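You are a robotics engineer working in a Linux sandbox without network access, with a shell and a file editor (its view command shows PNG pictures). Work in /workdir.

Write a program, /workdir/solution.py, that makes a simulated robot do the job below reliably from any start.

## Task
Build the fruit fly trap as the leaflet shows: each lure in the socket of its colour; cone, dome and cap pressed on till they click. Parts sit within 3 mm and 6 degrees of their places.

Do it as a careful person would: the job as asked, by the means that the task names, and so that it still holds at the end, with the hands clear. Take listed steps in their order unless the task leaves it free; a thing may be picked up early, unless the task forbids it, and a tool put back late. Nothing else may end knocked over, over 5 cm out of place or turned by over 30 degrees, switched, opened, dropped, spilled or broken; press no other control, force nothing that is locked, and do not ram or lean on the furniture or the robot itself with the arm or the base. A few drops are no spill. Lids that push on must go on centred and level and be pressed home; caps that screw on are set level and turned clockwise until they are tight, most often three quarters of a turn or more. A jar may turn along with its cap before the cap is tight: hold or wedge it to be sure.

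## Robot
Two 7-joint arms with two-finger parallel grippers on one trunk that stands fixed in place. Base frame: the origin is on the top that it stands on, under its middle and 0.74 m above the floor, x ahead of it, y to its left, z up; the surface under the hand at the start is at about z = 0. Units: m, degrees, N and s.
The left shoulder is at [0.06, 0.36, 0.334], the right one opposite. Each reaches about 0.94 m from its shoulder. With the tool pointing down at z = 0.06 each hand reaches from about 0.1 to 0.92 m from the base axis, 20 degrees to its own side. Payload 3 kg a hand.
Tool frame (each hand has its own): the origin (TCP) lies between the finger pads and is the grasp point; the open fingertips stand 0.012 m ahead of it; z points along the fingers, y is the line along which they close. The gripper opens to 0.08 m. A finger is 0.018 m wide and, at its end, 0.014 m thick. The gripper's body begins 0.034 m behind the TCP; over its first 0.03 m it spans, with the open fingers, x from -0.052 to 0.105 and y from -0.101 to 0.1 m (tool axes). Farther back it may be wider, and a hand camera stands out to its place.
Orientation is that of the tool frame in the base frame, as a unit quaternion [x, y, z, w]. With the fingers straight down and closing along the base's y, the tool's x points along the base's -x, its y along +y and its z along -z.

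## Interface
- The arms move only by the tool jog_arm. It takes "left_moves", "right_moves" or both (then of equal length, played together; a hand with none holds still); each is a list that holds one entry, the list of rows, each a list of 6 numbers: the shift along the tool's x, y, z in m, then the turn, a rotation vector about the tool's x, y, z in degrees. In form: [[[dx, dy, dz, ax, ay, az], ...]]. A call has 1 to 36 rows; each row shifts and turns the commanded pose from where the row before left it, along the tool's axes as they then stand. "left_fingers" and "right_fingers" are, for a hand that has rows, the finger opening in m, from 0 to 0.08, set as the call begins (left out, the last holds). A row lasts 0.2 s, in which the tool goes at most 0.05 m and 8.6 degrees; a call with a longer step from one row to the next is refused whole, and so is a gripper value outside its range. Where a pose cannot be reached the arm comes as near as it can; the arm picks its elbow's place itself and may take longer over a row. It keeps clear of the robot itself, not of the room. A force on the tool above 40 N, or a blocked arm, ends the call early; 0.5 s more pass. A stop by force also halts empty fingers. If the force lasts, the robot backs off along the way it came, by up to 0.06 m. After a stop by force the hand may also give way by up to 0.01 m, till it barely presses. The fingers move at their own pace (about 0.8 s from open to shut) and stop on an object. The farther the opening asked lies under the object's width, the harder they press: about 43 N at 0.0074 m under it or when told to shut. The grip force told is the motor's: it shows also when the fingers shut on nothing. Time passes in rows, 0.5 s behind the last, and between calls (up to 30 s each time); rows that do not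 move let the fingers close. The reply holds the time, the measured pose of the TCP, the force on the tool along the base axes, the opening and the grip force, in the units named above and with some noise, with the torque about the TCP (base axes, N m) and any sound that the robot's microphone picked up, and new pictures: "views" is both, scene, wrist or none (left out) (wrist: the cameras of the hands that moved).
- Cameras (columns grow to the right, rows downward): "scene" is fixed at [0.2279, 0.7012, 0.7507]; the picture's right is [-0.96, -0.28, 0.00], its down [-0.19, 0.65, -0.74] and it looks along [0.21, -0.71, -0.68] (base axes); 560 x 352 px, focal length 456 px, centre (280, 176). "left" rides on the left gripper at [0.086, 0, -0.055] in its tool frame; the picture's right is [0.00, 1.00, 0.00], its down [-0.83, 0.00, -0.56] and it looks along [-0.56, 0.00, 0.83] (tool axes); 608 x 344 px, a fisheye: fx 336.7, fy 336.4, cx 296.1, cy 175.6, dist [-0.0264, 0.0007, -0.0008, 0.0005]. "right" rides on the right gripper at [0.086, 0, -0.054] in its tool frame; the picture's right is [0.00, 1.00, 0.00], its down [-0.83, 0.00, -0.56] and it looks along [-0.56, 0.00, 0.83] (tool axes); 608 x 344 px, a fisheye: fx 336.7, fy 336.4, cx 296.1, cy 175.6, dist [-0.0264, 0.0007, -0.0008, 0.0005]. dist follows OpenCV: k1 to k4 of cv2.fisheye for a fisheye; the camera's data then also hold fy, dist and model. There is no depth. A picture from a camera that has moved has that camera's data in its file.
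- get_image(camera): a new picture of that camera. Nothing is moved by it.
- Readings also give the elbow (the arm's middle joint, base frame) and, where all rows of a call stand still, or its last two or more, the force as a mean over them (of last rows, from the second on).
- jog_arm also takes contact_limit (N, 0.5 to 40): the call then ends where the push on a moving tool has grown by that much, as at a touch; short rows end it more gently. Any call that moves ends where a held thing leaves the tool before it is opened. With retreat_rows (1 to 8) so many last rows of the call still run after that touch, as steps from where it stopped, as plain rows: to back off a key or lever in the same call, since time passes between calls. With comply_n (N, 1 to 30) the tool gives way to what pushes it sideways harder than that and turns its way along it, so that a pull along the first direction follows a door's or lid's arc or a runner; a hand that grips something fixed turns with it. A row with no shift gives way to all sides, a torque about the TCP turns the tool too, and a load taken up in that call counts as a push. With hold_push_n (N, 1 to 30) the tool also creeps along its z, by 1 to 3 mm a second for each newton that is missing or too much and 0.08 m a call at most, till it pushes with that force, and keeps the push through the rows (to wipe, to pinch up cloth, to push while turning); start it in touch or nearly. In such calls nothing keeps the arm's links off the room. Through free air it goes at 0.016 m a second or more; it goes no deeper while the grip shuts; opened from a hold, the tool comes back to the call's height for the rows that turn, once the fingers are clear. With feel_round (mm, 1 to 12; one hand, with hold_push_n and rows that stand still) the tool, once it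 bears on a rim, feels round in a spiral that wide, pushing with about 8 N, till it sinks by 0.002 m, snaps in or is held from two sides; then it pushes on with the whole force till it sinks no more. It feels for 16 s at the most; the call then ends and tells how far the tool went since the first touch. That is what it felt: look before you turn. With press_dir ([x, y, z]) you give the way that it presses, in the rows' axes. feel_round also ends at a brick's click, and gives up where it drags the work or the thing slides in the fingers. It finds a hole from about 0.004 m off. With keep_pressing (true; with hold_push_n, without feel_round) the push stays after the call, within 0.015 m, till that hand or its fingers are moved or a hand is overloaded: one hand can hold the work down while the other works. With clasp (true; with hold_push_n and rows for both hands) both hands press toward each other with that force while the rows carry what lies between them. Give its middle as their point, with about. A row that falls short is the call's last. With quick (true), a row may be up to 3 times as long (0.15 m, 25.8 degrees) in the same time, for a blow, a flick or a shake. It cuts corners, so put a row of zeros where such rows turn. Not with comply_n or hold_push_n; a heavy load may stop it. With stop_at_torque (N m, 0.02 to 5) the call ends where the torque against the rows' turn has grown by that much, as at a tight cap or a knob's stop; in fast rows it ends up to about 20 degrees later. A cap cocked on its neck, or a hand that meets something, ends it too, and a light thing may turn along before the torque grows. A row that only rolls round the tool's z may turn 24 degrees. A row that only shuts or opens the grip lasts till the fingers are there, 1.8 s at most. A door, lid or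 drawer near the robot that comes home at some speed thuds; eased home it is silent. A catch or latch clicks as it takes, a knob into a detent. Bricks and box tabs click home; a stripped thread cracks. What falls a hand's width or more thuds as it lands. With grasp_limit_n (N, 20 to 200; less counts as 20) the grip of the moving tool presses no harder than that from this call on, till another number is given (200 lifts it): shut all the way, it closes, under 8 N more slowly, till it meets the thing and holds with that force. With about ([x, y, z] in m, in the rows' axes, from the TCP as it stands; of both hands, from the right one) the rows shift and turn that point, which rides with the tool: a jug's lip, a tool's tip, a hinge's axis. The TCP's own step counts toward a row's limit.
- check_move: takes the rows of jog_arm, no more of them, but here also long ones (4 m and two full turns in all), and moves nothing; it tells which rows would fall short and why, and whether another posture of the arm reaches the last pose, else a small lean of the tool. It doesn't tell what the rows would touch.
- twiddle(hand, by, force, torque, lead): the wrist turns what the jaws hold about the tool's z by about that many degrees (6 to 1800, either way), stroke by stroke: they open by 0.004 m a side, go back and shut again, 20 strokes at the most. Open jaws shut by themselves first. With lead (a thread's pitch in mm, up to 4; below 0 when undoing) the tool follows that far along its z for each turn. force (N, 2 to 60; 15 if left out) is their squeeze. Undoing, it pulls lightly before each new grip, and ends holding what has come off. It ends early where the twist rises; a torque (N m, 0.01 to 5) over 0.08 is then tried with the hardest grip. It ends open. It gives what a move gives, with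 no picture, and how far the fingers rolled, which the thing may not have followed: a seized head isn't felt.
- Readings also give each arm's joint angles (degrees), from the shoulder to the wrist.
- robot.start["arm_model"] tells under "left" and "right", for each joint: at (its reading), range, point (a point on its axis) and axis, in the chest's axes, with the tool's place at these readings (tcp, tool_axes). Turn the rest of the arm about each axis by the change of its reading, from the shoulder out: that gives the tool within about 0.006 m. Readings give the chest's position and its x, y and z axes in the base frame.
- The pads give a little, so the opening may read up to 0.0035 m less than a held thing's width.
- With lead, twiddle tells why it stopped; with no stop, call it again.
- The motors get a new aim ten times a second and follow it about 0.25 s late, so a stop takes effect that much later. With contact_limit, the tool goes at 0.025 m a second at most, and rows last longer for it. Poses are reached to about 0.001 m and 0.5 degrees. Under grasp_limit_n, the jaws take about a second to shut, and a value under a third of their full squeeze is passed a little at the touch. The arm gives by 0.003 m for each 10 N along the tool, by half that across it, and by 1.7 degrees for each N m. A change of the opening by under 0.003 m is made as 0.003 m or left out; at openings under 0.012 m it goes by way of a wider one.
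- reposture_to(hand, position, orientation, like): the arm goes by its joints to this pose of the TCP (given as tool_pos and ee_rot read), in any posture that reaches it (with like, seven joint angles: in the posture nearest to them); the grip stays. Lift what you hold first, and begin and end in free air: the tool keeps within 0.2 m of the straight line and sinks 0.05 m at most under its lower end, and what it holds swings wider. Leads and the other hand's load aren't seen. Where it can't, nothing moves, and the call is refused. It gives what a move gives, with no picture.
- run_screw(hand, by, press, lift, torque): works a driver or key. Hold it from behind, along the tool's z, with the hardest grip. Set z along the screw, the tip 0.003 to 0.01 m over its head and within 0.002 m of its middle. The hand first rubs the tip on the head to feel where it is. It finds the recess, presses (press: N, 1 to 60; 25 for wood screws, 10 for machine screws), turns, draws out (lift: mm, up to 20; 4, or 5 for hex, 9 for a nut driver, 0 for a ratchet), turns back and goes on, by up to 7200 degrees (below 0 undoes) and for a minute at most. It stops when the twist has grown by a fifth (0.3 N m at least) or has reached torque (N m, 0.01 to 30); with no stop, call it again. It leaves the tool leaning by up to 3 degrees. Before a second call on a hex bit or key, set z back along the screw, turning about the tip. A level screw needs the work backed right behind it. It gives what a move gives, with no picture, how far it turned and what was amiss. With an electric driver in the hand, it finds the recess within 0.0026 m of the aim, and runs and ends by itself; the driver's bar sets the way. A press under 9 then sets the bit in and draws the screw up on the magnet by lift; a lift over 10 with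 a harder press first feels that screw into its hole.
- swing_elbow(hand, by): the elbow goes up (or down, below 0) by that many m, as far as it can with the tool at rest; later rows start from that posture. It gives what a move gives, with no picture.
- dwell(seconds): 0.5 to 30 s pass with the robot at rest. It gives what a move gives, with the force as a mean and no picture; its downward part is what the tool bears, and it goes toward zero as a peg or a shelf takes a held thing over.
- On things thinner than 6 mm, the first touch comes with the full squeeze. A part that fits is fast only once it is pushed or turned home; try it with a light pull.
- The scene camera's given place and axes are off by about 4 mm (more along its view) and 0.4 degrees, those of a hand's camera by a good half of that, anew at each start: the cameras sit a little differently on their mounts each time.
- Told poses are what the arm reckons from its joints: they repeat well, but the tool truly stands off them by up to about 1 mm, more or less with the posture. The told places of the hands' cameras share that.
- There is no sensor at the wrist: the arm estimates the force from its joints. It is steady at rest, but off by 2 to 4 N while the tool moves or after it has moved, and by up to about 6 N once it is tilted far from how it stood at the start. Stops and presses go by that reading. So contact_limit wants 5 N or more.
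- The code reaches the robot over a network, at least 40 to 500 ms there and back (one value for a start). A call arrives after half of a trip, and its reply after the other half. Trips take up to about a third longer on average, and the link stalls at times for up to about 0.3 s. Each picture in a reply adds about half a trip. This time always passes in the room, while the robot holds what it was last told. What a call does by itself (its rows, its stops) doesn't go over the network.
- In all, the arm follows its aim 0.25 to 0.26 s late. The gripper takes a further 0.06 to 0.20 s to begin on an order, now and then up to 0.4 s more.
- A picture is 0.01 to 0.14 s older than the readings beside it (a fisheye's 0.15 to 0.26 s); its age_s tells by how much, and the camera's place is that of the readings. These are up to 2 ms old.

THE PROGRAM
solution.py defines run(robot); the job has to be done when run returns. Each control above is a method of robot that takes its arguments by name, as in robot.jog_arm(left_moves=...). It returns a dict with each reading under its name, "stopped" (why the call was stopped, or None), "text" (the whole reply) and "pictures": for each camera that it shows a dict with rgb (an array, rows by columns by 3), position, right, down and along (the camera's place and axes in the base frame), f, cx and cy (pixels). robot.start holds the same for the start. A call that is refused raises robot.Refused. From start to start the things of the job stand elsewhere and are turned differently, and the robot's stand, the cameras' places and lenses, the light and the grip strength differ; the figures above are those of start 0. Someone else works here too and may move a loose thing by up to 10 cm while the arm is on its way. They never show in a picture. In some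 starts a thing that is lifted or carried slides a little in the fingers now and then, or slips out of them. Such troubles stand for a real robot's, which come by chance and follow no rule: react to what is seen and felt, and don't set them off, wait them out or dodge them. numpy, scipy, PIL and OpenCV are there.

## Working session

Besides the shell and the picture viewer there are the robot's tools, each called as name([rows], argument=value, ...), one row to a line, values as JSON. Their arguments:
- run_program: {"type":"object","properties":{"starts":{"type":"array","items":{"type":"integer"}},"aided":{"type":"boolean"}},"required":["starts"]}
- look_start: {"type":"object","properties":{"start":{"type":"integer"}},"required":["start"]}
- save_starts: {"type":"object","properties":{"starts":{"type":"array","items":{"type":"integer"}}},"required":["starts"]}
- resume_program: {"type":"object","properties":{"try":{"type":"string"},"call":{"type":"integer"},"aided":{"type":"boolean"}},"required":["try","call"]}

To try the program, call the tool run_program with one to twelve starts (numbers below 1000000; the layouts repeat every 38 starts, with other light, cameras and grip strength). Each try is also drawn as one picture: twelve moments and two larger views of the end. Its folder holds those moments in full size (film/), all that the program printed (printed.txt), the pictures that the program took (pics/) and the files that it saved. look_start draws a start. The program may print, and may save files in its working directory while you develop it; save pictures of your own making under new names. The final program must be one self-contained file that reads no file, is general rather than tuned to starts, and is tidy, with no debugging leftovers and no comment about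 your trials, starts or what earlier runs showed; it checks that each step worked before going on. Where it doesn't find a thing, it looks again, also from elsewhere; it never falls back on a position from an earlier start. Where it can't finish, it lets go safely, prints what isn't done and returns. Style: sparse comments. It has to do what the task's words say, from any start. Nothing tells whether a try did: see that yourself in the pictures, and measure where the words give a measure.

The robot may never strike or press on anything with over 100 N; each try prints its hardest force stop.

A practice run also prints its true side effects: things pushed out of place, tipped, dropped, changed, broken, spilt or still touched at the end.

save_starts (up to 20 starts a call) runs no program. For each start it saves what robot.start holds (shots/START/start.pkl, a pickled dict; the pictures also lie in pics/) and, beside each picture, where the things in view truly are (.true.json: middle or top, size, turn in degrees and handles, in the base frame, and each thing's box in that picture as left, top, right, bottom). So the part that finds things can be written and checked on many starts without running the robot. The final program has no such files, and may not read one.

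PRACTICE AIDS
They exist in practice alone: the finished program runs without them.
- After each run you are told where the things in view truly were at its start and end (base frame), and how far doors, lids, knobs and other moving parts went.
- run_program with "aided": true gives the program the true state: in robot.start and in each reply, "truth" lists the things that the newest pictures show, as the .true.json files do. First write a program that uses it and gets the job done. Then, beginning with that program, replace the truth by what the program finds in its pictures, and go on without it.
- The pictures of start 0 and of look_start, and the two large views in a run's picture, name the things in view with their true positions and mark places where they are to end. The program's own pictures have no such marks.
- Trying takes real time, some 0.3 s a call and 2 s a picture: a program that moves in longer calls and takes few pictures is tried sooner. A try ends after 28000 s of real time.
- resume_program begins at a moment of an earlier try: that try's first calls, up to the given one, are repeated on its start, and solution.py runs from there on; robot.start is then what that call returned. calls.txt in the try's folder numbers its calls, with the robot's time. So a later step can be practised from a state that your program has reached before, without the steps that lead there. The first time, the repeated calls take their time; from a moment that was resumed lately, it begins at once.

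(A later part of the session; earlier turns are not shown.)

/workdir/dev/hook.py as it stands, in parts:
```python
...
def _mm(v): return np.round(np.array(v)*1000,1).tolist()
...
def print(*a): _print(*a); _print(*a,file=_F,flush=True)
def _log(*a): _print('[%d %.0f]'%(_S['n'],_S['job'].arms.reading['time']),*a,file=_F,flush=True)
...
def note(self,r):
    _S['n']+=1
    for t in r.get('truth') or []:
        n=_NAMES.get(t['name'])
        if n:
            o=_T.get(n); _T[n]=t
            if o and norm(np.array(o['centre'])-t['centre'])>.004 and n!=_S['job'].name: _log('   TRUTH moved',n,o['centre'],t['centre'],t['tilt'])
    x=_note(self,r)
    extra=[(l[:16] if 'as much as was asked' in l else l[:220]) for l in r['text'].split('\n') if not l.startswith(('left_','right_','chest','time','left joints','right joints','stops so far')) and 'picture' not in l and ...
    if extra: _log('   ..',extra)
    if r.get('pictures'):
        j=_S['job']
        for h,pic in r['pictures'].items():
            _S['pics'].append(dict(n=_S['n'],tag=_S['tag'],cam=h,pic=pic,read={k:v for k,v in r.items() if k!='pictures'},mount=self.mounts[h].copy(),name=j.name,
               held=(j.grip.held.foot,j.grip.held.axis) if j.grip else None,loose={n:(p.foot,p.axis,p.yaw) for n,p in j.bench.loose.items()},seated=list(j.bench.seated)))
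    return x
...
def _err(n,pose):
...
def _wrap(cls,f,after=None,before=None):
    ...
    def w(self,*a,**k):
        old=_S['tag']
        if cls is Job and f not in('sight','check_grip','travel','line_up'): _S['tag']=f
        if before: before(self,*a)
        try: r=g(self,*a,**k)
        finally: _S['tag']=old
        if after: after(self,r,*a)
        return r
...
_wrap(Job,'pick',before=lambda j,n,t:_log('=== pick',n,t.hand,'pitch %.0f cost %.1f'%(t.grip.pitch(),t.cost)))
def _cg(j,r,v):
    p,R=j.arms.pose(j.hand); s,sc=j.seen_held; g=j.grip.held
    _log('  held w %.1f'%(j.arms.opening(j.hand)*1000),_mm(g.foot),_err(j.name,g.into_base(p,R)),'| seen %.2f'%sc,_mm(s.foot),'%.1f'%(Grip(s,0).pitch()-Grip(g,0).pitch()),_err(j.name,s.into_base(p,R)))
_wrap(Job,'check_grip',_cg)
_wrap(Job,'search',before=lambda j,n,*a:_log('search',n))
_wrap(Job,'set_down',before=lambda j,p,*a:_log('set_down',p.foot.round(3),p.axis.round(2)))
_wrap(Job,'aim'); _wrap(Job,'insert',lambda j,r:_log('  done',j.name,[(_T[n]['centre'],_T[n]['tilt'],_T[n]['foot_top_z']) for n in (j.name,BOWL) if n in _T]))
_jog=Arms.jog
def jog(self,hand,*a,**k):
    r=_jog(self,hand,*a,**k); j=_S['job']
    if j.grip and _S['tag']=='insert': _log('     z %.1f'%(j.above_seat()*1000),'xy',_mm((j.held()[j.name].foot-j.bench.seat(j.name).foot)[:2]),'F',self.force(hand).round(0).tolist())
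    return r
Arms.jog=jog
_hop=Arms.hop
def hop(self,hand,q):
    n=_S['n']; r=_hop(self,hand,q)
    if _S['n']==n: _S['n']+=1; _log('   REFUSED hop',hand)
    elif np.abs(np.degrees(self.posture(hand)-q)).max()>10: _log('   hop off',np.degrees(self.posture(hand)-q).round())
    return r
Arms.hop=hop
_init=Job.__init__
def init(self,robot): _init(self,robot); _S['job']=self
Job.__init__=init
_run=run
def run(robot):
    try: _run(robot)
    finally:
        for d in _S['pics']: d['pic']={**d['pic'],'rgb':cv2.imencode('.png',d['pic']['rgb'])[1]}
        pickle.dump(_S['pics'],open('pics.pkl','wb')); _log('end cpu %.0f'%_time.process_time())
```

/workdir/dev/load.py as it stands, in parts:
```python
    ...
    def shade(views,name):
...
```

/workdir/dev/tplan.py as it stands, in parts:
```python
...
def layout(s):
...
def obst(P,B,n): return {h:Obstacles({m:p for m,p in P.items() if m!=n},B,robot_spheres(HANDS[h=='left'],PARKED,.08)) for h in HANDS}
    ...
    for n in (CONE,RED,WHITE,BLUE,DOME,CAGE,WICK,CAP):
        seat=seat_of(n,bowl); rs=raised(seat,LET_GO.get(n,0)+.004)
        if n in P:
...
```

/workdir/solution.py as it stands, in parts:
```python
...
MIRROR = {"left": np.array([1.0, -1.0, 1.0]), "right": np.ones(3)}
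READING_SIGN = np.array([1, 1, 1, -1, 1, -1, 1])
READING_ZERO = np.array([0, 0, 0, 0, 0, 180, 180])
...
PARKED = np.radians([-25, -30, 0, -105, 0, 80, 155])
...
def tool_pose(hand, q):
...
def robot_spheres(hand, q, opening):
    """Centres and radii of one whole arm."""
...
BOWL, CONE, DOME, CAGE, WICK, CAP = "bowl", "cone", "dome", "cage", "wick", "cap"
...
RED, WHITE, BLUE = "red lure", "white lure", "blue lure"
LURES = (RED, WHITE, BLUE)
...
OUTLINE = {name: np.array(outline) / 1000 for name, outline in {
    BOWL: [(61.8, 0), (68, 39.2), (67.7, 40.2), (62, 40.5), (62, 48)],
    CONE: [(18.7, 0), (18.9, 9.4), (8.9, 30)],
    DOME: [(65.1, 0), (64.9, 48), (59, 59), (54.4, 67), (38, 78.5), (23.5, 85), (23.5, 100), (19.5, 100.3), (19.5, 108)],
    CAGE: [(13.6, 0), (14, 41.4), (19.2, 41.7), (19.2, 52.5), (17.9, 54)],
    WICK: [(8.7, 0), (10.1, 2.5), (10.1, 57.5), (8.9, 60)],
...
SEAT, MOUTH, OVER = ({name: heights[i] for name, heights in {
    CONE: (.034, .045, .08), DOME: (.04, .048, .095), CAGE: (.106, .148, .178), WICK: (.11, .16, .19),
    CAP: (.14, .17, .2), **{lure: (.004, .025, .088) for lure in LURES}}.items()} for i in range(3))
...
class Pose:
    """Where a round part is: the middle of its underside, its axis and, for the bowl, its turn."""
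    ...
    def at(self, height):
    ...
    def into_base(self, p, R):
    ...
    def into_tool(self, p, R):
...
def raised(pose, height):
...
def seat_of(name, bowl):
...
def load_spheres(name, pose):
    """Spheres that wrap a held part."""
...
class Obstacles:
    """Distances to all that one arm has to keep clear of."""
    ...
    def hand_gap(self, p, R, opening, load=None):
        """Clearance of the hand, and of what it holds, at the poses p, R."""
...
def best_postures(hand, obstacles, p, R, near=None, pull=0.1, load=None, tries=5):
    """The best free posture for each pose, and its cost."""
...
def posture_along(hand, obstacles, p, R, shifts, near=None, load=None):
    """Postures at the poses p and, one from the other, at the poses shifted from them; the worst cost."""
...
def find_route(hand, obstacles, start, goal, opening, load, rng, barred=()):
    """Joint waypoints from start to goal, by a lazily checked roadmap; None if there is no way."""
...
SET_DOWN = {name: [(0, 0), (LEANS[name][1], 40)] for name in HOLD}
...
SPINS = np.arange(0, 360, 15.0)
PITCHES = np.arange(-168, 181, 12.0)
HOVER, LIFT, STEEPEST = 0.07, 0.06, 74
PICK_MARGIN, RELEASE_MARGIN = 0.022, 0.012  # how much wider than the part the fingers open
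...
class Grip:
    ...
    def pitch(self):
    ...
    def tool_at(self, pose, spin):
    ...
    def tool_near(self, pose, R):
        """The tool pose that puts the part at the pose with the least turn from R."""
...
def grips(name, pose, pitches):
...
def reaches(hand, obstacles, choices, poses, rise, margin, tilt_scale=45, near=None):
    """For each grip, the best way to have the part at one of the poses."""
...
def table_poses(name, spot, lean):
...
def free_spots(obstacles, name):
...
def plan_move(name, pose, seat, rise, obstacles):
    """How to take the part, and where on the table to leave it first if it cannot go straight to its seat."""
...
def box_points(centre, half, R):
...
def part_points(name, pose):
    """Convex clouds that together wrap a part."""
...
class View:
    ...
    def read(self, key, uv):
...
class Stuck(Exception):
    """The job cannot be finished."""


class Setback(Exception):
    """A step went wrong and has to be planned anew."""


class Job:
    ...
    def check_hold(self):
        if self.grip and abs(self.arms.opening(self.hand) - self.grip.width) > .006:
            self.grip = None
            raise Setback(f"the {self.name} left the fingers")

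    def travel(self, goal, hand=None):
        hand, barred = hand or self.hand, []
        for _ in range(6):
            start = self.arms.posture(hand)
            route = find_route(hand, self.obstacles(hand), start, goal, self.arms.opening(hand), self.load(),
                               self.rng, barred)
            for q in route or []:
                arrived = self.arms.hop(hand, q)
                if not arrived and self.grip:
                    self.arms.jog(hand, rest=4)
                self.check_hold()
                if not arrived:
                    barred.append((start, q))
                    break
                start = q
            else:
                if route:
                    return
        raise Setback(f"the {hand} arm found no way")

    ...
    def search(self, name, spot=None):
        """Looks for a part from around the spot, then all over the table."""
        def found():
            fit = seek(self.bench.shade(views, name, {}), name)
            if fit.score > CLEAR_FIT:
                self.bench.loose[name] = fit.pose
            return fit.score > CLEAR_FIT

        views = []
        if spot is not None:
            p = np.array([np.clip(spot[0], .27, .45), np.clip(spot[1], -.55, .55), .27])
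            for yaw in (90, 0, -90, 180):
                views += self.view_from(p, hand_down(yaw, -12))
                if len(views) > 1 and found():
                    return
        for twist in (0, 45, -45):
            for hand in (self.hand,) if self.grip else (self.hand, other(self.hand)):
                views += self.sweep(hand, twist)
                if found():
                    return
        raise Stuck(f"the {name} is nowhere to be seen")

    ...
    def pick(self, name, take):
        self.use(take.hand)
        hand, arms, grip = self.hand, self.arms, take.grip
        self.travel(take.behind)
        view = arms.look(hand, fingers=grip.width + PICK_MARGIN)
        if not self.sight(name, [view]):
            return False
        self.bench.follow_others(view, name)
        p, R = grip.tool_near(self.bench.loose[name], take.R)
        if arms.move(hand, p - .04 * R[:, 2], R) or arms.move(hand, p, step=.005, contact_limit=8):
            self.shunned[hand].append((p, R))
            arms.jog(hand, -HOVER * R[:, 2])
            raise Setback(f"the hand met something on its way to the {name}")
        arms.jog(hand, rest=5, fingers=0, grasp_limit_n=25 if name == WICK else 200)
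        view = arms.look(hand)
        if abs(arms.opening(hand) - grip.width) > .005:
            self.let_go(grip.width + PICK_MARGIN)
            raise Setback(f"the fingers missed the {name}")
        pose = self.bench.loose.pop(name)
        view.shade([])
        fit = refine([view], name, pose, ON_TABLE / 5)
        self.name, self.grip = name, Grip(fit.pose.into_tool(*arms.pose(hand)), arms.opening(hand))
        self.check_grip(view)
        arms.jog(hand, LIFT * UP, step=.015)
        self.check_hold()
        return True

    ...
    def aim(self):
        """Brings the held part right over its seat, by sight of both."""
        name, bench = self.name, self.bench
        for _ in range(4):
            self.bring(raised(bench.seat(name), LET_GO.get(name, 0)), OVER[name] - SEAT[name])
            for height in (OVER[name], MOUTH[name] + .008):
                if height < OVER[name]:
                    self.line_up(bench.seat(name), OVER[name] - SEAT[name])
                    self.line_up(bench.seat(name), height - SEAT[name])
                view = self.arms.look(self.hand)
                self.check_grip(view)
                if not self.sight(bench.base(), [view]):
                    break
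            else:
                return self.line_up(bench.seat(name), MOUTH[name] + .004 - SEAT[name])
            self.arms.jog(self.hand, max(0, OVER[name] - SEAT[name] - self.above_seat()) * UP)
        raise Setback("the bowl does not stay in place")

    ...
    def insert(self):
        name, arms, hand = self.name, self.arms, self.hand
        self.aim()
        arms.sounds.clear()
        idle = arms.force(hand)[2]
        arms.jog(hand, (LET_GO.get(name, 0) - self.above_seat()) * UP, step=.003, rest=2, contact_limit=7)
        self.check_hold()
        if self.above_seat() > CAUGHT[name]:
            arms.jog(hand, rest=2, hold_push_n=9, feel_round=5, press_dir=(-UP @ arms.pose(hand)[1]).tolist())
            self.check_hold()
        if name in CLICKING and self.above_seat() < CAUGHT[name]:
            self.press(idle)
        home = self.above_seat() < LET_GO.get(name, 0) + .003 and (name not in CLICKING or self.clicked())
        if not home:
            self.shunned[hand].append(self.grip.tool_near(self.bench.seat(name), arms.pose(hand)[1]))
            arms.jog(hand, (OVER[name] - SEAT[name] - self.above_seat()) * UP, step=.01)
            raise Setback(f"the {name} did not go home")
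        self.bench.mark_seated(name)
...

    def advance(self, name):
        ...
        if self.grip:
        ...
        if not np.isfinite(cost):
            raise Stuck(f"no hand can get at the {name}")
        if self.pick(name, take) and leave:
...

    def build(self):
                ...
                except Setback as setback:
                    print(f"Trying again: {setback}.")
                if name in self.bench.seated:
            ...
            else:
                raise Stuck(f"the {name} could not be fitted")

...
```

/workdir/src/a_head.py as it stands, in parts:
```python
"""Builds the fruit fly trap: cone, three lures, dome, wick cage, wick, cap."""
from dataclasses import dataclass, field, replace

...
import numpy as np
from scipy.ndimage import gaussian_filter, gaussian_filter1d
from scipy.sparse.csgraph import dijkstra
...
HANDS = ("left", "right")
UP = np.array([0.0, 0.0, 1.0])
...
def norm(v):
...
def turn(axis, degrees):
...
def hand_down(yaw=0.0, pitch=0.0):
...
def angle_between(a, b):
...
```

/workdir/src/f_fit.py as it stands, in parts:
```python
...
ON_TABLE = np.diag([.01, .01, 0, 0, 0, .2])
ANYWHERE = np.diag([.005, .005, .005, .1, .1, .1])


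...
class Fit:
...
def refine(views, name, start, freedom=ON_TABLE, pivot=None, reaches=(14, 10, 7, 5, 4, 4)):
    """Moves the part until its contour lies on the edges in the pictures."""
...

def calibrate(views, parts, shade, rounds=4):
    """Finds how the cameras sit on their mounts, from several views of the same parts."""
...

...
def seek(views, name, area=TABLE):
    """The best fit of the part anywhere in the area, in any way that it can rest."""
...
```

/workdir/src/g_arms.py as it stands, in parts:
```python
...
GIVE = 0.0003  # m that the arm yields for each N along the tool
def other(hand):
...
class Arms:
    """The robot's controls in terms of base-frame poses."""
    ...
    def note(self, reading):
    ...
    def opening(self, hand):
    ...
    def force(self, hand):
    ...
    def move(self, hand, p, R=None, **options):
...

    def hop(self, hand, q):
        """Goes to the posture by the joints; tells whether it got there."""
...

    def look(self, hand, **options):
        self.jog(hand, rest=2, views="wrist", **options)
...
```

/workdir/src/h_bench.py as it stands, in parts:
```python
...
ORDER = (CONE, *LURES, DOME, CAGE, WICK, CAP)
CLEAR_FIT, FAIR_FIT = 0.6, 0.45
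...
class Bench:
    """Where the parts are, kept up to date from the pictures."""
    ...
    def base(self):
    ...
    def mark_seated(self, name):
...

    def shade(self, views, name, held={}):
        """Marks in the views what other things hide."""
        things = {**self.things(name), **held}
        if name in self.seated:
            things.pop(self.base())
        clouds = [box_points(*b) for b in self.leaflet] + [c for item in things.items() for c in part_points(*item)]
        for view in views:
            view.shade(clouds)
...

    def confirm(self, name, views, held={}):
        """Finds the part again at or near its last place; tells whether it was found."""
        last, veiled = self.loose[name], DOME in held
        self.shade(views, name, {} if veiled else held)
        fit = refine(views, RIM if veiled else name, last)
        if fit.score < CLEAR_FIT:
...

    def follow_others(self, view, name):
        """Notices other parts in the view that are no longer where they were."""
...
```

```bash
cd /workdir && python - <<'EOF'
s=open('src/g_arms.py').read()
old=s[s.index("    def hop(self"):s.index("    def look(self")]
new='''    def can_reach(self, hand, *poses):
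        """Whether the arm can go straight from pose to pose."""
        poses = [self.pose(hand), *poses]
        rows = [[*(p - start) @ axes, *Rotation.from_matrix(axes.T @ R).as_rotvec(degrees=True)]
                for (start, axes), (p, R) in zip(poses, poses[1:])]
        return "fall short" not in self.robot.check_move(**{hand + "_moves": [np.array(rows).tolist()]})["text"]

    def hop(self, hand, q, splits=2):
        """Goes to the posture by the joints, in shorter steps if need be; tells whether it got there."""
        (p,), (R,) = tool_pose(hand, q)
        try:
            return not self.note(self.robot.reposture_to(
                hand=hand, position=p.tolist(), orientation=Rotation.from_matrix(R).as_quat().tolist(),
                like=((np.degrees(q) - READING_ZERO) * READING_SIGN).tolist()))
        except self.robot.Refused:
            steps = np.linspace(self.posture(hand), q, 4)[1:]
            return splits > 0 and all(self.hop(hand, step, splits - 1) for step in steps)

'''
open('src/g_arms.py','w').write(s.replace(old,new))

s=open('src/f_fit.py').read()
s=s.replace('''def calibrate(views''','''def refine_held(view, name, pose, p, R):
    """Where the part is in the fingers at p, R: as it was grasped, slid along its axis or tipped as well."""
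    closing, across = R[:, 1], np.cross(R[:, 1], pose.axis)
    best = Fit(pose, .25)
    for side, slide, tip, doubt in ((.0004, .0002, .03, 0), (.0004, .005, .03, .12), (.002, .005, .15, .22)):
        freedom = block_diag([side * across, .001 * closing, slide * pose.axis], [tip * closing, .01 * across, 0 * UP])
        fit = refine([view], name, pose, freedom, p, (30, 20, 14, 10, 7, 5, 4) if doubt else (8, 6, 4, 4))
        best = max(best, replace(fit, score=fit.score - doubt), key=lambda f: f.score)
    return best


def calibrate(views''')
s=s.replace('''ANYWHERE = np.diag([.005, .005, .005, .1, .1, .1])
''','''JUST_GRASPED = np.diag([.002, .002, 0, .02, .02, .02])
IN_SEAT = np.diag([.0007, .0007, .005, 0, 0, 0])
ANYWHERE = np.diag([.005, .005, .005, .1, .1, .1])
''')
open('src/f_fit.py','w').write(s)
s=open('src/a_head.py').read()
open('src/a_head.py','w').write(s.replace("from scipy.ndimage","from scipy.linalg import block_diag\nfrom scipy.ndimage"))

s=open('src/h_bench.py').read()
s=s.replace('''    def shade(self, views, name, held={}):
        """Marks in the views what other things hide."""
        things = {**self.things(name), **held}
        if name in self.seated:
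            things.pop(self.base())
        clouds = [box_points(*b) for b in self.leaflet] + [c for item in things.items() for c in part_points(*item)]
''','''    def shade(self, views, name, held=()):
        """Marks in the views what other things hide."""
        things = [*self.things(name).items(), *held]
        clouds = [box_points(*b) for b in self.leaflet] + [cloud for thing in things for cloud in part_points(*thing)]
''').replace('''    def confirm(self, name, views, held={}):
        """Finds the part again at or near its last place; tells whether it was found."""
        last, veiled = self.loose[name], DOME in held
        self.shade(views, name, {} if veiled else held)
''','''    def confirm(self, name, views, held=()):
        """Finds the part again at or near its last place; tells whether it was found."""
        last, veiled = self.loose[name], DOME in dict(held)
        self.shade(views, name, () if veiled else held)
''').replace('''    def follow_others(''','''    def sits(self, name, views):
        """Whether the views show the part down in its seat."""
        for view in views:
            view.shade([])
        fit = refine(views, name, self.seat(name), IN_SEAT, reaches=(10, 7, 5, 4))
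        return fit.score > .35 and norm(fit.pose.foot - self.seat(name).foot) < .004

    def follow_others(''')
open('src/h_bench.py','w').write(s)
EOF
cat > src/i_job.py <<'EOF'
# ---------------------------------------------------------------- the job

# Tool poses (x, y, yaw, pitch) from which the right hand sees its half of the table.
SURVEY = [(.30, -.16, -70, -10), (.30, -.56, -60, -12), (.37, -.36, 0, -8), (.32, -.06, 0, -8),
          (.36, -.1, 170, -10), (.40, -.36, -170, -10), (.34, -.56, 130, -10)]
SURVEY_HEIGHT = 0.34
CLICKING = (CONE, DOME, CAP)
LET_GO = {**dict.fromkeys(ORDER, 0.0), CAGE: .0035, WICK: .005}  # how far above its seat the fingers leave a part
CAUGHT = {**dict.fromkeys(ORDER, .009), CONE: .006, DOME: .0055, CAP: .012}  # stopped higher, it is on an edge
PROBES = [np.zeros(3)] + [radius * turn(UP, angle)[:, 0]
                          for radius, step in ((.0015, 60), (.003, 30)) for angle in range(0, 360, step)]
TOUCH = 7  # N
LURE_HEAD = 0.0152  # a narrower grip is on a lure's shaft


class Stuck(Exception):
    """The job cannot be finished."""


class Setback(Exception):
    """A step went wrong and has to be planned anew."""


class Job:
    def __init__(self, robot):
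        self.arms, self.bench, self.rng = Arms(robot), Bench(), np.random.default_rng(0)
        self.hand = None  # the hand at work; the other one is parked
        self.name, self.grip = None, None  # what it holds, and how
        self.shunned = {hand: [] for hand in HANDS}

    # Moving about

    def obstacles(self, hand, *without, parked=False):
        posture = PARKED if parked else self.arms.posture(other(hand))
        return Obstacles(self.bench.things(*without), self.bench.boxes, robot_spheres(other(hand), posture, .08),
                         self.shunned[hand])

    def load(self):
        return load_spheres(self.name, self.grip.held) if self.grip else None

    def held(self):
        return self.grip.held.into_base(*self.arms.pose(self.hand))

    def check_hold(self):
        if self.grip and abs(self.arms.opening(self.hand) - self.grip.width) > .006:
            self.grip = None
            raise Setback(f"the {self.name} left the fingers")

    def travel(self, goal, hand=None):
        hand, barred = hand or self.hand, []
        for _ in range(6):
            start = self.arms.posture(hand)
            route = find_route(hand, self.obstacles(hand), start, goal, self.arms.opening(hand), self.load(),
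                               self.rng, barred)
            for q in route or []:
                arrived = self.arms.hop(hand, q)
                if not arrived and self.grip:
                    self.arms.jog(hand, rest=4)
                self.check_hold()
                if not arrived:
                    barred.append((start, q))
                    break
                start = q
            else:
                if route:
                    return
        raise Setback(f"the {hand} arm found no way")

    def use(self, hand):
        if self.hand not in (hand, None):
            self.travel(PARKED)
        self.hand = hand

    # Looking

    def view_from(self, p, R):
        near = self.arms.posture(self.hand)[None]
        obstacles = self.obstacles(self.hand)
        (q,), (cost,) = best_postures(self.hand, obstacles, p[None], R[None], near, load=self.load())
        if cost > 25 or obstacles.hand_gap(p[None], R[None], .08, self.load())[0] < .02:
            return []
        self.travel(q)
        return [self.arms.look(self.hand)]

    def sweep(self, hand, twist=0):
        self.use(hand)
        side = MIRROR[hand][1]
        return [view for x, y, yaw, pitch in SURVEY for view in self.view_from(
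            np.array([x, y * side, SURVEY_HEIGHT]), hand_down(yaw * side + twist, pitch))]

    def survey(self):
        for hand in HANDS:
            self.arms.jog(hand, max(0, SURVEY_HEIGHT + .02 - self.arms.pose(hand)[0][2]) * UP, step=.04)
        self.travel(PARKED, "right")
        self.bench.survey(self.sweep("left") + self.sweep("right"))

    def search(self, name, spot=None):
        """Looks for a part from around the spot, then all over the table."""
        def found():
            fit = seek(self.bench.shade(views, name), name)
            if fit.score > CLEAR_FIT:
                self.bench.loose[name] = fit.pose
            return fit.score > CLEAR_FIT

        views = []
        if spot is not None:
            p = np.array([np.clip(spot[0], .27, .45), np.clip(spot[1], -.55, .55), .27])
            for yaw in (90, 0, -90, 180):
                views += self.view_from(p, hand_down(yaw, -12))
                if len(views) > 1 and found():
                    return
        for twist in (0, 45, -45):
            for hand in (self.hand,) if self.grip else (self.hand, other(self.hand)):
                views += self.sweep(hand, twist)
                if found():
                    return
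        raise Stuck(f"the {name} is nowhere to be seen")

    def sight(self, name, view):
        """Updates a part's place from the view, or searches for it; tells whether it was where it should be."""
        last = self.bench.loose[name]
        if not self.bench.confirm(name, [view], [(self.name, self.held())] if self.grip else []):
            self.search(name, last.foot)
            return False
        pose = self.bench.loose[name]
        return norm(pose.foot - last.foot) < .008 and angle_between(pose.axis, last.axis) < 10

    def check_grip(self):
        """Measures how the held part sits in the fingers; returns the view."""
        view = self.arms.look(self.hand)
        self.check_hold()
        view.shade([])
        tool = self.arms.pose(self.hand)
        self.grip.held = refine_held(view, self.name, self.held(), *tool).pose.into_tool(*tool)
        return view

    # Handling

    def pick(self, name, take):
        self.use(take.hand)
        hand, arms, grip = self.hand, self.arms, take.grip
        self.travel(take.behind)
        view = arms.look(hand, fingers=grip.width + PICK_MARGIN)
        if not self.sight(name, view):
            return False
        self.bench.follow_others(view, name)
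        p, R = grip.tool_near(self.bench.loose[name], take.R)
        if (not arms.can_reach(hand, (p, R), (p + LIFT * UP, R)) or arms.move(hand, p - .04 * R[:, 2], R)
                or arms.move(hand, p, step=.005, contact_limit=TOUCH + 1)):
            self.shunned[hand].append((p, R))
            arms.move(hand, p - HOVER * R[:, 2])
            raise Setback(f"the hand did not get down to the {name}")
        arms.jog(hand, rest=5, fingers=0, grasp_limit_n=25 if name == WICK else 200)
        view, pose = arms.look(hand), self.bench.loose[name]
        if abs(arms.opening(hand) - grip.width) > .005:
            self.let_go(grip.width + PICK_MARGIN)
            raise Setback(f"the fingers missed the {name}")
        if name in LURES and pose.axis[2] < .5 and arms.opening(hand) < LURE_HEAD < grip.width - .001:
            self.bench.loose[name] = Pose(pose.at(OUTLINE[name][-1, 1]), -pose.axis)
            self.let_go(grip.width + PICK_MARGIN)
            raise Setback(f"the {name} lies the other way round")
        view.shade([])
        pose = refine([view], name, self.bench.loose.pop(name), JUST_GRASPED, pose.foot, (10, 7, 5, 4, 4)).pose
        self.name, self.grip = name, Grip(pose.into_tool(*arms.pose(hand)), arms.opening(hand))
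        arms.jog(hand, LIFT * UP, step=.015)
        self.check_hold()
        return True

    def let_go(self, opening):
        self.grip = None
        self.arms.jog(self.hand, rest=3, fingers=opening)
        self.arms.jog(self.hand, -HOVER * self.arms.pose(self.hand)[1][:, 2], step=.015)

    def way_to(self, poses, height, margin):
        way, = reaches(self.hand, self.obstacles(self.hand), [self.grip], poses, height, margin,
                       near=self.arms.posture(self.hand))
        return way

    def line_up(self, pose):
        self.arms.move(self.hand, *self.grip.tool_near(pose, self.arms.pose(self.hand)[1]), step=.015)

    def steer(self, foot, step=.005):
        """Moves the held part's foot there unless it touches something; tells whether it did."""
        return self.arms.jog(self.hand, foot - self.held().foot, step=step, rest=2, contact_limit=TOUCH)

    def set_down(self, pose):
        name = self.name
        way = self.way_to([raised(pose, .004)], LIFT / 2, RELEASE_MARGIN)
        if way.hand is None:
            raise Setback(f"the hand cannot set the {name} down there")
        self.travel(way.above)
        self.check_grip()
        self.line_up(raised(pose, .012))
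        self.steer(pose.foot - .002 * UP, .0015)
        self.check_hold()
        self.bench.loose[name] = pose
        self.let_go(self.grip.width + PICK_MARGIN)
        self.sight(name, self.arms.look(self.hand))

    def put_away(self):
        """Leaves the held part on a free spot of the table."""
        spots = sorted(free_spots(self.obstacles(self.hand), self.name), key=lambda spot: norm(spot - self.held().foot))
        for lean, _ in sorted(SET_DOWN[self.name], key=lambda option: option[1]):
            for spot in spots:
                way = self.way_to(table_poses(self.name, spot, lean), LIFT, PICK_MARGIN)
                if way.hand:
                    return self.set_down(way.pose)
        raise Stuck(f"there is no room to set the {self.name} down")

    # Fitting a part

    def over_seat(self, height):
        return raised(self.bench.seat(self.name), height - SEAT[self.name])

    def above_seat(self):
        return self.held().foot[2] - SEAT[self.name]

    def aim(self):
        """Brings the held part right over its seat, by sight of both."""
        name, arms = self.name, self.arms
        for _ in range(5):
            seat = self.over_seat(SEAT[name] + LET_GO[name] + .004)
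            way = self.way_to([seat], OVER[name] - SEAT[name], RELEASE_MARGIN)
            if way.hand is None:
                raise Setback(f"the hand cannot bring the {name} to its seat")
            self.travel(way.above)
            before = self.held()
            if self.sight(self.bench.base(), self.check_grip()) and norm(self.held().foot - before.foot) < .005:
                down = self.grip.tool_near(self.over_seat(SEAT[name]), arms.pose(self.hand)[1])
                if arms.can_reach(self.hand, down):
                    return self.line_up(self.over_seat(OVER[name]))
                self.shunned[self.hand].append(down)
        raise Setback(f"the {name} could not be lined up with its seat")

    def probe(self, offset):
        """Lowers the part gently, a little off the aim; tells whether it got past the mouth of its seat."""
        name = self.name
        for gap in (.01, .006, .003):
            self.steer(self.over_seat(MOUTH[name] + gap).foot + offset)
        self.steer(self.over_seat(SEAT[name] + LET_GO[name]).foot + offset, .002)
        self.check_hold()
        if self.above_seat() < CAUGHT[name]:
            return True
        self.arms.jog(self.hand, max(.004, MOUTH[name] + .01 - self.held().foot[2]) * UP, step=.005)
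        return False

    def clicked(self):
        return any("snap" in sound or "click" in sound for sound in self.arms.sounds)

    def press(self, idle):
        """Pushes harder step by step until the part clicks or is down; tells whether it may be let go."""
        name, arms = self.name, self.arms
        for _ in range(28):
            home = self.clicked() if name in CLICKING else self.above_seat() < LET_GO[name] + .0015
            if home or arms.force(self.hand)[2] - idle > (35 if name in CLICKING else 12) or self.above_seat() < -.004:
                break
            if arms.jog(self.hand, -.0015 * UP, rest=2):
                break
        arms.jog(self.hand, max(0, arms.force(self.hand)[2] - idle) * GIVE * UP, rest=2)
        self.check_hold()
        return name not in CLICKING or self.clicked()

    def insert(self):
        name, arms, bench = self.name, self.arms, self.bench
        for count in (1, 7, len(PROBES)):
            self.aim()
            arms.sounds.clear()
            idle = arms.force(self.hand)[2]
            if any(self.probe(offset) for offset in PROBES[:count]) and self.press(idle):
                break
            arms.jog(self.hand, (OVER[name] - self.held().foot[2]) * UP, step=.01)
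        else:
            self.shunned[self.hand].append(self.grip.tool_near(bench.seat(name), arms.pose(self.hand)[1]))
            raise Setback(f"the {name} did not go home")
        bench.mark_seated(name)
        self.let_go(self.grip.width + RELEASE_MARGIN)
        view = arms.look(self.hand)
        self.sight(bench.base(), view)
        if name not in CLICKING and not bench.sits(name, [view]):
            bench.seated.remove(name)
            raise Setback(f"the {name} does not sit in its place")

    def advance(self, name):
        """Takes the part one step closer to its seat."""
        bench = self.bench
        if self.grip:
            self.put_away()
        for needed in (bench.base(), name):
            if needed not in bench.loose:
                self.search(needed, self.arms.pose(self.hand)[0])
        obstacles = {hand: self.obstacles(hand, name, parked=True) for hand in HANDS}
        seat = raised(bench.seat(name), LET_GO[name] + .004)
        cost, take, leave = plan_move(name, bench.loose[name], seat, OVER[name] - SEAT[name], obstacles)
        if not np.isfinite(cost):
            raise Stuck(f"no hand can get at the {name}")
        if self.pick(name, take):
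            self.set_down(leave.pose) if leave else self.insert()

    def build(self):
        self.survey()
        for name in ORDER:
            for _ in range(12):
                try:
                    self.advance(name)
                except Setback as setback:
                    print(f"Trying again: {setback}.")
                if name in self.bench.seated:
                    break
            else:
                raise Stuck(f"the {name} could not be fitted")

    def finish(self):
        """Sets down what is still held and takes the hand away."""
        with suppress(Setback, Stuck):
            if self.grip:
                self.put_away()
        if self.grip:
            self.steer(self.held().foot * [1, 1, 0])
            self.let_go(self.grip.width + PICK_MARGIN)
        with suppress(Setback):
            self.travel(PARKED, self.hand or "right")


def run(robot):
    job = Job(robot)
    try:
        job.build()
    except (Setback, Stuck) as reason:
        missing = [name for name in ORDER if name not in job.bench.seated]
        print(f"Not fitted: {', '.join(missing)}, because {reason}.")
    job.finish()
EOF
sed -i 's/^from dataclasses/from contextlib import suppress\nfrom dataclasses/' src/a_head.py
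python - <<'EOF'
s=open('/workdir/dev/hook.py').read()
a=s.index("def _cg("); b=s.index("_wrap(Job,'search'")
s=s[:a]+'''_rh=refine_held
def refine_held(v,n,pose,p,R):
    f=_rh(v,n,pose,p,R); j=_S['job']
    _log('  held w %.1f'%(j.arms.opening(j.hand)*1000),_err(n,pose),'| seen %.2f'%f.score,'d',_mm(f.pose.foot-pose.foot),'%.1f'%angle_between(f.pose.axis,pose.axis),_err(n,f.pose))
    return f
_wrap(Bench,'sits',lambda b,r,n,*a:r or _log('  NOT SITTING',n,'%.2f'%_S['score']))
'''+s[b:]
a=s.index("_jog=Arms.jog"); b=s.index("_init=Job")
s=s[:a]+'''_jog=Arms.jog
_S['trace']=[]
def jog(self,hand,*a,**k):
    r=_jog(self,hand,*a,**k); j=_S['job']
    if j.grip and _S['tag'] in('probe','press'): _S['trace'].append('%.1f%s F%.0f%s'%(j.above_seat()*1000,_mm((j.held().foot-j.bench.seat(j.name).foot)[:2]),self.force(hand)[2],'!'*r))
    return r
Arms.jog=jog
def _tr(k):
    def f(j,r,*a): _log('    ',k,r,' '.join(_S['trace']).replace(', ',',')); _S['trace'].clear()
    return f
_wrap(Job,'probe',_tr('probe')); _wrap(Job,'press',_tr('press'))
_hop=Arms.hop
def hop(self,hand,q,splits=2):
    if splits<2: _log('   split hop',splits)
    r=_hop(self,hand,q,splits)
    if not r: _log('   hop failed',splits)
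    return r
Arms.hop=hop
_cr=Arms.can_reach
def can_reach(self,*a):
    r=_cr(self,*a); _S['n']+=1
    if not r: _log('   CANNOT REACH')
    return r
Arms.can_reach=can_reach
'''+s[b:]
s=s.replace("if cls is Job and f not in('sight','check_grip','travel','line_up')","if cls is Job")
s=s.replace("    if extra: _log('   ..',extra)","    extra=[l for l in extra if not l.startswith(('stopped in row','heard: snap'))]\n    if extra: _log('   ..',extra)")
s=s.replace("d['pic']={**d['pic'],'rgb':cv2.imencode('.png',d['pic']['rgb'])[1]}","pass").replace("dict(n=_S['n'],tag=_S['tag'],cam=h,pic=pic,","dict(n=_S['n'],tag=_S['tag'],cam=h,pic={**pic,'rgb':cv2.imencode('.png',pic['rgb'])[1]},")
open('/workdir/dev/hook.py','w').write(s)
EOF
sed -i 's/LET_GO.get(n,0)/LET_GO[n]/' dev/tplan.py
sed -i 's/^def held_of.*/def held_of(d): return {d["name"]:Pose(*d["held"]).into_base(*rd_pose(d["read"],d["cam"]))} if d["held"] else {}/' dev/load.py
cat > mk.sh <<'EOF'
#!/bin/bash
cd /workdir
if [ "$1" = final ]; then cat src/*.py > solution.py; else cat src/*.py dev/hook.py > solution.py; fi
python -c "import ast;ast.parse(open('solution.py').read())"
EOF
chmod +x mk.sh; ./mk.sh; python -c "exec(open('solution.py').read())"; rm -f log.txt
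cat > dev/t12.py <<'EOF'
exec(open('/workdir/dev/load.py').read())
from tplan import layout,obst
P,B=layout(1); ob=obst(P,B,RED); ob={h:o for h,o in ob.items()}
P[CONE]=seat_of(CONE,P[BOWL]); ob=obst(P,B,RED)
G=grips(RED,P[RED],PITCHES)
for g in G:
    p,R=g.tool_at(P[RED],SPINS)
    for h in HANDS:
        gaps=np.min([ob[h].hand_gap(p+s,R,g.width+PICK_MARGIN) for s in (0,-.02*R[:,:,2],.03*UP,.06*UP)],0); i=gaps.argmax()
        chain,cost=posture_along(h,ob[h],p,R,[-HOVER*R[:,:,2],LIFT*UP])
        print(round(g.pitch()),h,'gap %.3f'%gaps[i],SPINS[i],cost[i].round(1),'ok',[(s,round(a,3),round(c,1)) for s,a,c in zip(SPINS,gaps,cost) if a>-.003 and np.isfinite(c)])
EOF
python dev/t12.py | sed 's/np.float64//g'
```

```text
-72 left gap -0.034 0.0 inf ok []
-72 right gap -0.034 75.0 inf ok []
-60 left gap -0.014 210.0 4.1 ok []
-60 right gap -0.014 210.0 inf ok []
-48 left gap 0.000 165.0 inf ok []
-48 right gap 0.000 165.0 0.4 ok [((150.0), (-0.001), (0.4)), ((165.0), (0.0), (0.4))]
-36 left gap -0.003 165.0 inf ok []
-36 right gap -0.003 165.0 inf ok []
-24 left gap -0.017 165.0 inf ok []
-24 right gap -0.017 165.0 inf ok []
-12 left gap -0.023 120.0 inf ok []
-12 right gap -0.023 120.0 inf ok []
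0 left gap -0.023 135.0 inf ok []
0 right gap -0.023 135.0 inf ok []
12 left gap -0.028 0.0 inf ok []
12 right gap -0.028 300.0 inf ok []
24 left gap -0.028 0.0 inf ok []
24 right gap -0.028 15.0 inf ok []
36 left gap -0.028 0.0 inf ok []
36 right gap -0.028 0.0 2.4 ok []
48 left gap -0.019 345.0 8.5 ok []
48 right gap -0.019 345.0 0.5 ok []
60 left gap -0.000 345.0 1.7 ok [((330.0), (-0.001), (6.8)), ((345.0), (-0.0), (1.7))]
60 right gap -0.000 345.0 0.3 ok [((330.0), (-0.001), (0.4)), ((345.0), (-0.0), (0.3))]
72 left gap 0.000 345.0 3.6 ok [((345.0), (0.0), (3.6))]
72 right gap 0.000 345.0 5.3 ok [((345.0), (0.0), (5.3))]
```

```bash
cd /workdir && ls && wc -l src/*.py dev/*.py && cat mk.sh && cat src/a_head.py src/b_arm.py
```

```text
dev
mk.sh
montage.py
pics
runs
shots
solution.py
src
start0
tab.py
    47 src/a_head.py
   120 src/b_arm.py
   186 src/c_world.py
    96 src/d_plan.py
   145 src/d_tgrasp.py
   146 src/e_view.py
   279 src/f_fit.py
    78 src/g_arms.py
    88 src/h_bench.py
   331 src/i_job.py
    33 dev/base.py
    29 dev/cam.py
    27 dev/col.py
     4 dev/col2.py
    27 dev/cover.py
     7 dev/data.py
    34 dev/exp1.py
    73 dev/exp2.py
    81 dev/exp3.py
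    81 dev/exp4.py
    32 dev/exp5.py
    20 dev/exp6.py
    18 dev/exp7.py
    25 dev/exp8.py
    98 dev/hook.py
    57 dev/kin.py
     3 dev/lib.py
    59 dev/load.py
    10 dev/mont.py
    23 dev/plot.py
     9 dev/pm.py
    76 dev/shape.py
    38 dev/shape2.py
     4 dev/sv.py
    12 dev/t.py
    26 dev/t10.py
    22 dev/t11.py
    11 dev/t12.py
     8 dev/t2.py
    11 dev/t3.py
    16 dev/t4.py
    12 dev/t5.py
     6 dev/t6.py
     5 dev/t7.py
    22 dev/t8.py
     9 dev/t9.py
    13 dev/tab2.py
    28 dev/tplan.py
     7 dev/truth.py
    12 dev/tsurvey.py
  2604 total
#!/bin/bash
cd /workdir
if [ "$1" = final ]; then cat src/*.py > solution.py; else cat src/*.py dev/hook.py > solution.py; fi
python -c "import ast;ast.parse(open('solution.py').read())"
"""Builds the fruit fly trap: cone, three lures, dome, wick cage, wick, cap."""
from contextlib import suppress
from dataclasses import dataclass, field, replace

import cv2
import numpy as np
from scipy.linalg import block_diag
from scipy.ndimage import gaussian_filter, gaussian_filter1d
from scipy.sparse.csgraph import dijkstra
from scipy.spatial.transform import Rotation

HANDS = ("left", "right")
UP = np.array([0.0, 0.0, 1.0])
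TOOL_DOWN = np.diag([-1.0, 1.0, -1.0])


def norm(v):
    return np.sqrt((np.asarray(v) ** 2).sum(-1))


def unit(v):
    return v / np.maximum(norm(v), 1e-12)[..., None]


def dot(a, b):
    return (a * b).sum(-1)


def turn(axis, degrees):
    return Rotation.from_rotvec(np.multiply.outer(np.radians(degrees), axis)).as_matrix()


def hand_down(yaw=0.0, pitch=0.0):
    return turn(UP, yaw) @ TOOL_DOWN @ turn([0, 1, 0], pitch)


def frame_about(axis):
    """A rotation whose z is the axis and whose y is level."""
    side = np.cross(UP, axis)
    side = unit(side) if norm(side) > 1e-6 else np.array([0.0, 1.0, 0.0])
    return np.column_stack([np.cross(side, axis), side, axis])


def angle_between(a, b):
    return np.degrees(np.arccos(np.clip(dot(a, b), -1, 1)))


# ---------------------------------------------------------------- arms

# The chain is the right arm's; the left arm is its mirror image.
UPPER_ARM, FOREARM, ELBOW_SET, WRIST_SET, TOOL_LENGTH = 0.316, 0.384, 0.0825, 0.088, 0.207
SHOULDER = np.array([0.06, -0.36, 0.334])
CHAIN = [(0, 0, 0), (0, 0, -1), (0, UPPER_ARM, 1), (ELBOW_SET, 0, 1),
         (-ELBOW_SET, FOREARM, -1), (0, 0, 1), (WRIST_SET, TOOL_LENGTH, 1)]
MIRROR = {"left": np.array([1.0, -1.0, 1.0]), "right": np.ones(3)}
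READING_SIGN = np.array([1, 1, 1, -1, 1, -1, 1])
READING_ZERO = np.array([0, 0, 0, 0, 0, 180, 180])
Q_LOW = np.radians([-164, -99, -164, -174, -164, 1, -29])
Q_HIGH = np.radians([164, 99, 164, -6, 164, 213, 299])
PARKED = np.radians([-25, -30, 0, -105, 0, 80, 155])

# Spheres (x, y, z, radius) that fill each link, in the link's frame.
LINK_SPHERES = [
    [(0, -.075, 0, .058), (0, -.03, 0, .058), (0, -.025, -.065, .056), (0, 0, -.12, .058), (0, 0, -.17, .058)],
    [(0, 0, .03, .058), (0, 0, .075, .058), (0, -.065, .025, .056), (0, -.12, 0, .058), (0, -.17, 0, .058)],
    [(0, 0, -.1, .058), (.025, .015, -.06, .055), (.08, .06, 0, .053), (.08, .02, 0, .053)],
    [(0, 0, .02, .053), (0, 0, .06, .053), (-.055, .05, .02, .055), (-.0825, .1, 0, .058)],
    [(0, 0, -.23, .058), (0, .025, -.19, .052), (0, .06, -.145, .038), (0, .08, -.105, .034),
     (0, .087, -.06, .04), (0, .08, 0, .05), (0, .04, 0, .05)],
    [(0, 0, -.005, .05), (.045, 0, 0, .05), (.088, .035, 0, .05), (.088, -.015, 0, .046)],
    [(0, 0, -.135, .048), (-.02, -.066, -.128, .025), (.02, -.066, -.128, .025), (0, 0, -.1, .038)],
]
LINK_OF = np.concatenate([[i] * len(spheres) for i, spheres in enumerate(LINK_SPHERES)])
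LINK_BALLS = np.concatenate(LINK_SPHERES)
HAND_BODY = np.array(
    [(x, y, -.043, .009) for x in (-.012, .012) for y in np.linspace(-.093, .093, 17)]
    + [(0, y, z, .023) for z in (-.062, -.092) for y in np.linspace(-.082, .082, 7)]
    + [(-.041, y, z, .015) for y in (-.01, .01) for z in (-.056, -.07)]
    + [(.092, y, -.065, .02) for y in (-.009, .009)] + [(.065, 0, -.078, .012), (.043, 0, -.087, .012)])


def finger_spheres(opening):
    half = ([(x, y, z, .005) for x in (-.004, .004) for y in (.005, .01) for z in (.007, -.001)]
            + [(0, .014, -.012, .009), (0, .018, -.024, .01)])
    return np.array([(x, side * (y + opening / 2), z, r) for side in (-1, 1) for x, y, z, r in half])


def carried(spheres, p, R):
    """Centres (n, m, 3) of spheres that ride on the frames p, R."""
    return p[:, None] + spheres[:, :3] @ R.transpose(0, 2, 1)


def link_frames(hand, q):
    q = np.atleast_2d(q)
    x, y, z = (np.tile(e, (len(q), 1)) for e in np.eye(3))
    p, places, axes = SHOULDER, [], []
    for i, (a, d, twist) in enumerate(CHAIN):
        if twist:
            y, z = twist * z, -twist * y
        p = p + a * x + d * z
        c, s = np.cos(q[:, i:i + 1]), np.sin(q[:, i:i + 1])
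        x, y = c * x + s * y, c * y - s * x
        places.append(p)
        axes.append(np.stack([x, y, z], -1))
    return np.stack(places, 1) * MIRROR[hand], np.stack(axes, 1) * MIRROR[hand][:, None]


def tool_pose(hand, q):
    places, axes = link_frames(hand, q)
    return places[:, -1], axes[:, -1] * MIRROR[hand]


def link_centres(hand, q):
    places, axes = link_frames(hand, q)
    return places[:, LINK_OF] + (axes[:, LINK_OF] @ LINK_BALLS[:, :3, None])[..., 0]


def robot_spheres(hand, q, opening):
    """Centres and radii of one whole arm."""
    tool = np.vstack([HAND_BODY, finger_spheres(opening)])
    centres = np.vstack([link_centres(hand, q)[0], carried(tool, *tool_pose(hand, q))[0]])
    return centres, np.r_[LINK_BALLS[:, 3], tool[:, 3]]


def inverse_kinematics(hand, p, R, q7):
    """Postures (n, 4 k, 7) for n poses and k angles of the last joint; NaN where there is none."""
    m = MIRROR[hand]
    p, R = (p * m)[:, None], (R * m * m[:, None])[:, None]
    q7 = np.broadcast_to(q7, (len(p), np.shape(q7)[-1]))
    x6 = R[..., 0] * np.cos(q7)[..., None] - R[..., 1] * np.sin(q7)[..., None]
    y6 = -R[..., 2]
    span = p + TOOL_LENGTH * y6 - WRIST_SET * x6 - SHOULDER
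    upper, fore = np.hypot(UPPER_ARM, ELBOW_SET), np.hypot(FOREARM, ELBOW_SET)
    found = []
    with np.errstate(invalid="ignore"):
        q4 = (np.arccos((upper ** 2 + fore ** 2 - dot(span, span)) / (2 * upper * fore))
              + np.arctan2(UPPER_ARM, ELBOW_SET) + np.arctan2(FOREARM, ELBOW_SET) - 2 * np.pi)
        c4, s4 = np.cos(q4)[..., None], np.sin(q4)[..., None]
        along = FOREARM - ELBOW_SET * s4 + UPPER_ARM * c4
        across = ELBOW_SET * (c4 - 1) + UPPER_ARM * s4
        a, b = dot(span, x6), dot(span, y6)
        for wrist in (1, -1):
            q6 = (np.arctan2(a, b) + wrist * np.arccos(along[..., 0] / np.hypot(a, b)) + 1) % (2 * np.pi) - 1
            c6, s6 = np.cos(q6)[..., None], np.sin(q6)[..., None]
            z5, x5 = x6 * s6 + y6 * c6, x6 * c6 - y6 * s6
            x4 = unit((span - along * z5) * np.sign(across))
            q5 = np.arctan2(-dot(x5, np.cross(x4, z5)), dot(x5, x4))
            x3, z3 = x4 * c4 - z5 * s4, x4 * s4 + z5 * c4
            for shoulder in (1, -1):
                q1 = np.arctan2(shoulder * z3[..., 1], shoulder * z3[..., 0])
                q2 = shoulder * np.arccos(z3[..., 2])
                z2 = np.stack([-np.sin(q1), np.cos(q1), 0 * q1], -1)
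                q3 = np.arctan2(dot(x3, z2), dot(x3, np.cross(z2, z3)))
                found.append(np.stack([q1, q2, q3, q4, q5, q6, q7], -1))
    return np.concatenate(found, 1)


def posture_cost(q):
    """Low for an upright arm that is far from its joint limits; infinite outside them."""
    room = np.degrees(np.minimum(q - Q_LOW, Q_HIGH - q))
    tight = np.maximum(0, 1 - room / [25, 20, 25, 12, 25, 20, 25]) ** 2
    stretched = np.maximum(0, np.degrees(q[..., 3]) + 45) / 15
    twisted = 0.25 * q[..., 2] ** 2 + 0.3 * q[..., 4] ** 2 + 0.1 * q[..., 0] ** 2
    cost = 4 * tight.sum(-1) + stretched ** 2 + twisted + np.maximum(0, np.abs(q[..., 1]) - 1.2) * 2
    return np.where((room > 2.5).all(-1), cost, np.inf)
```

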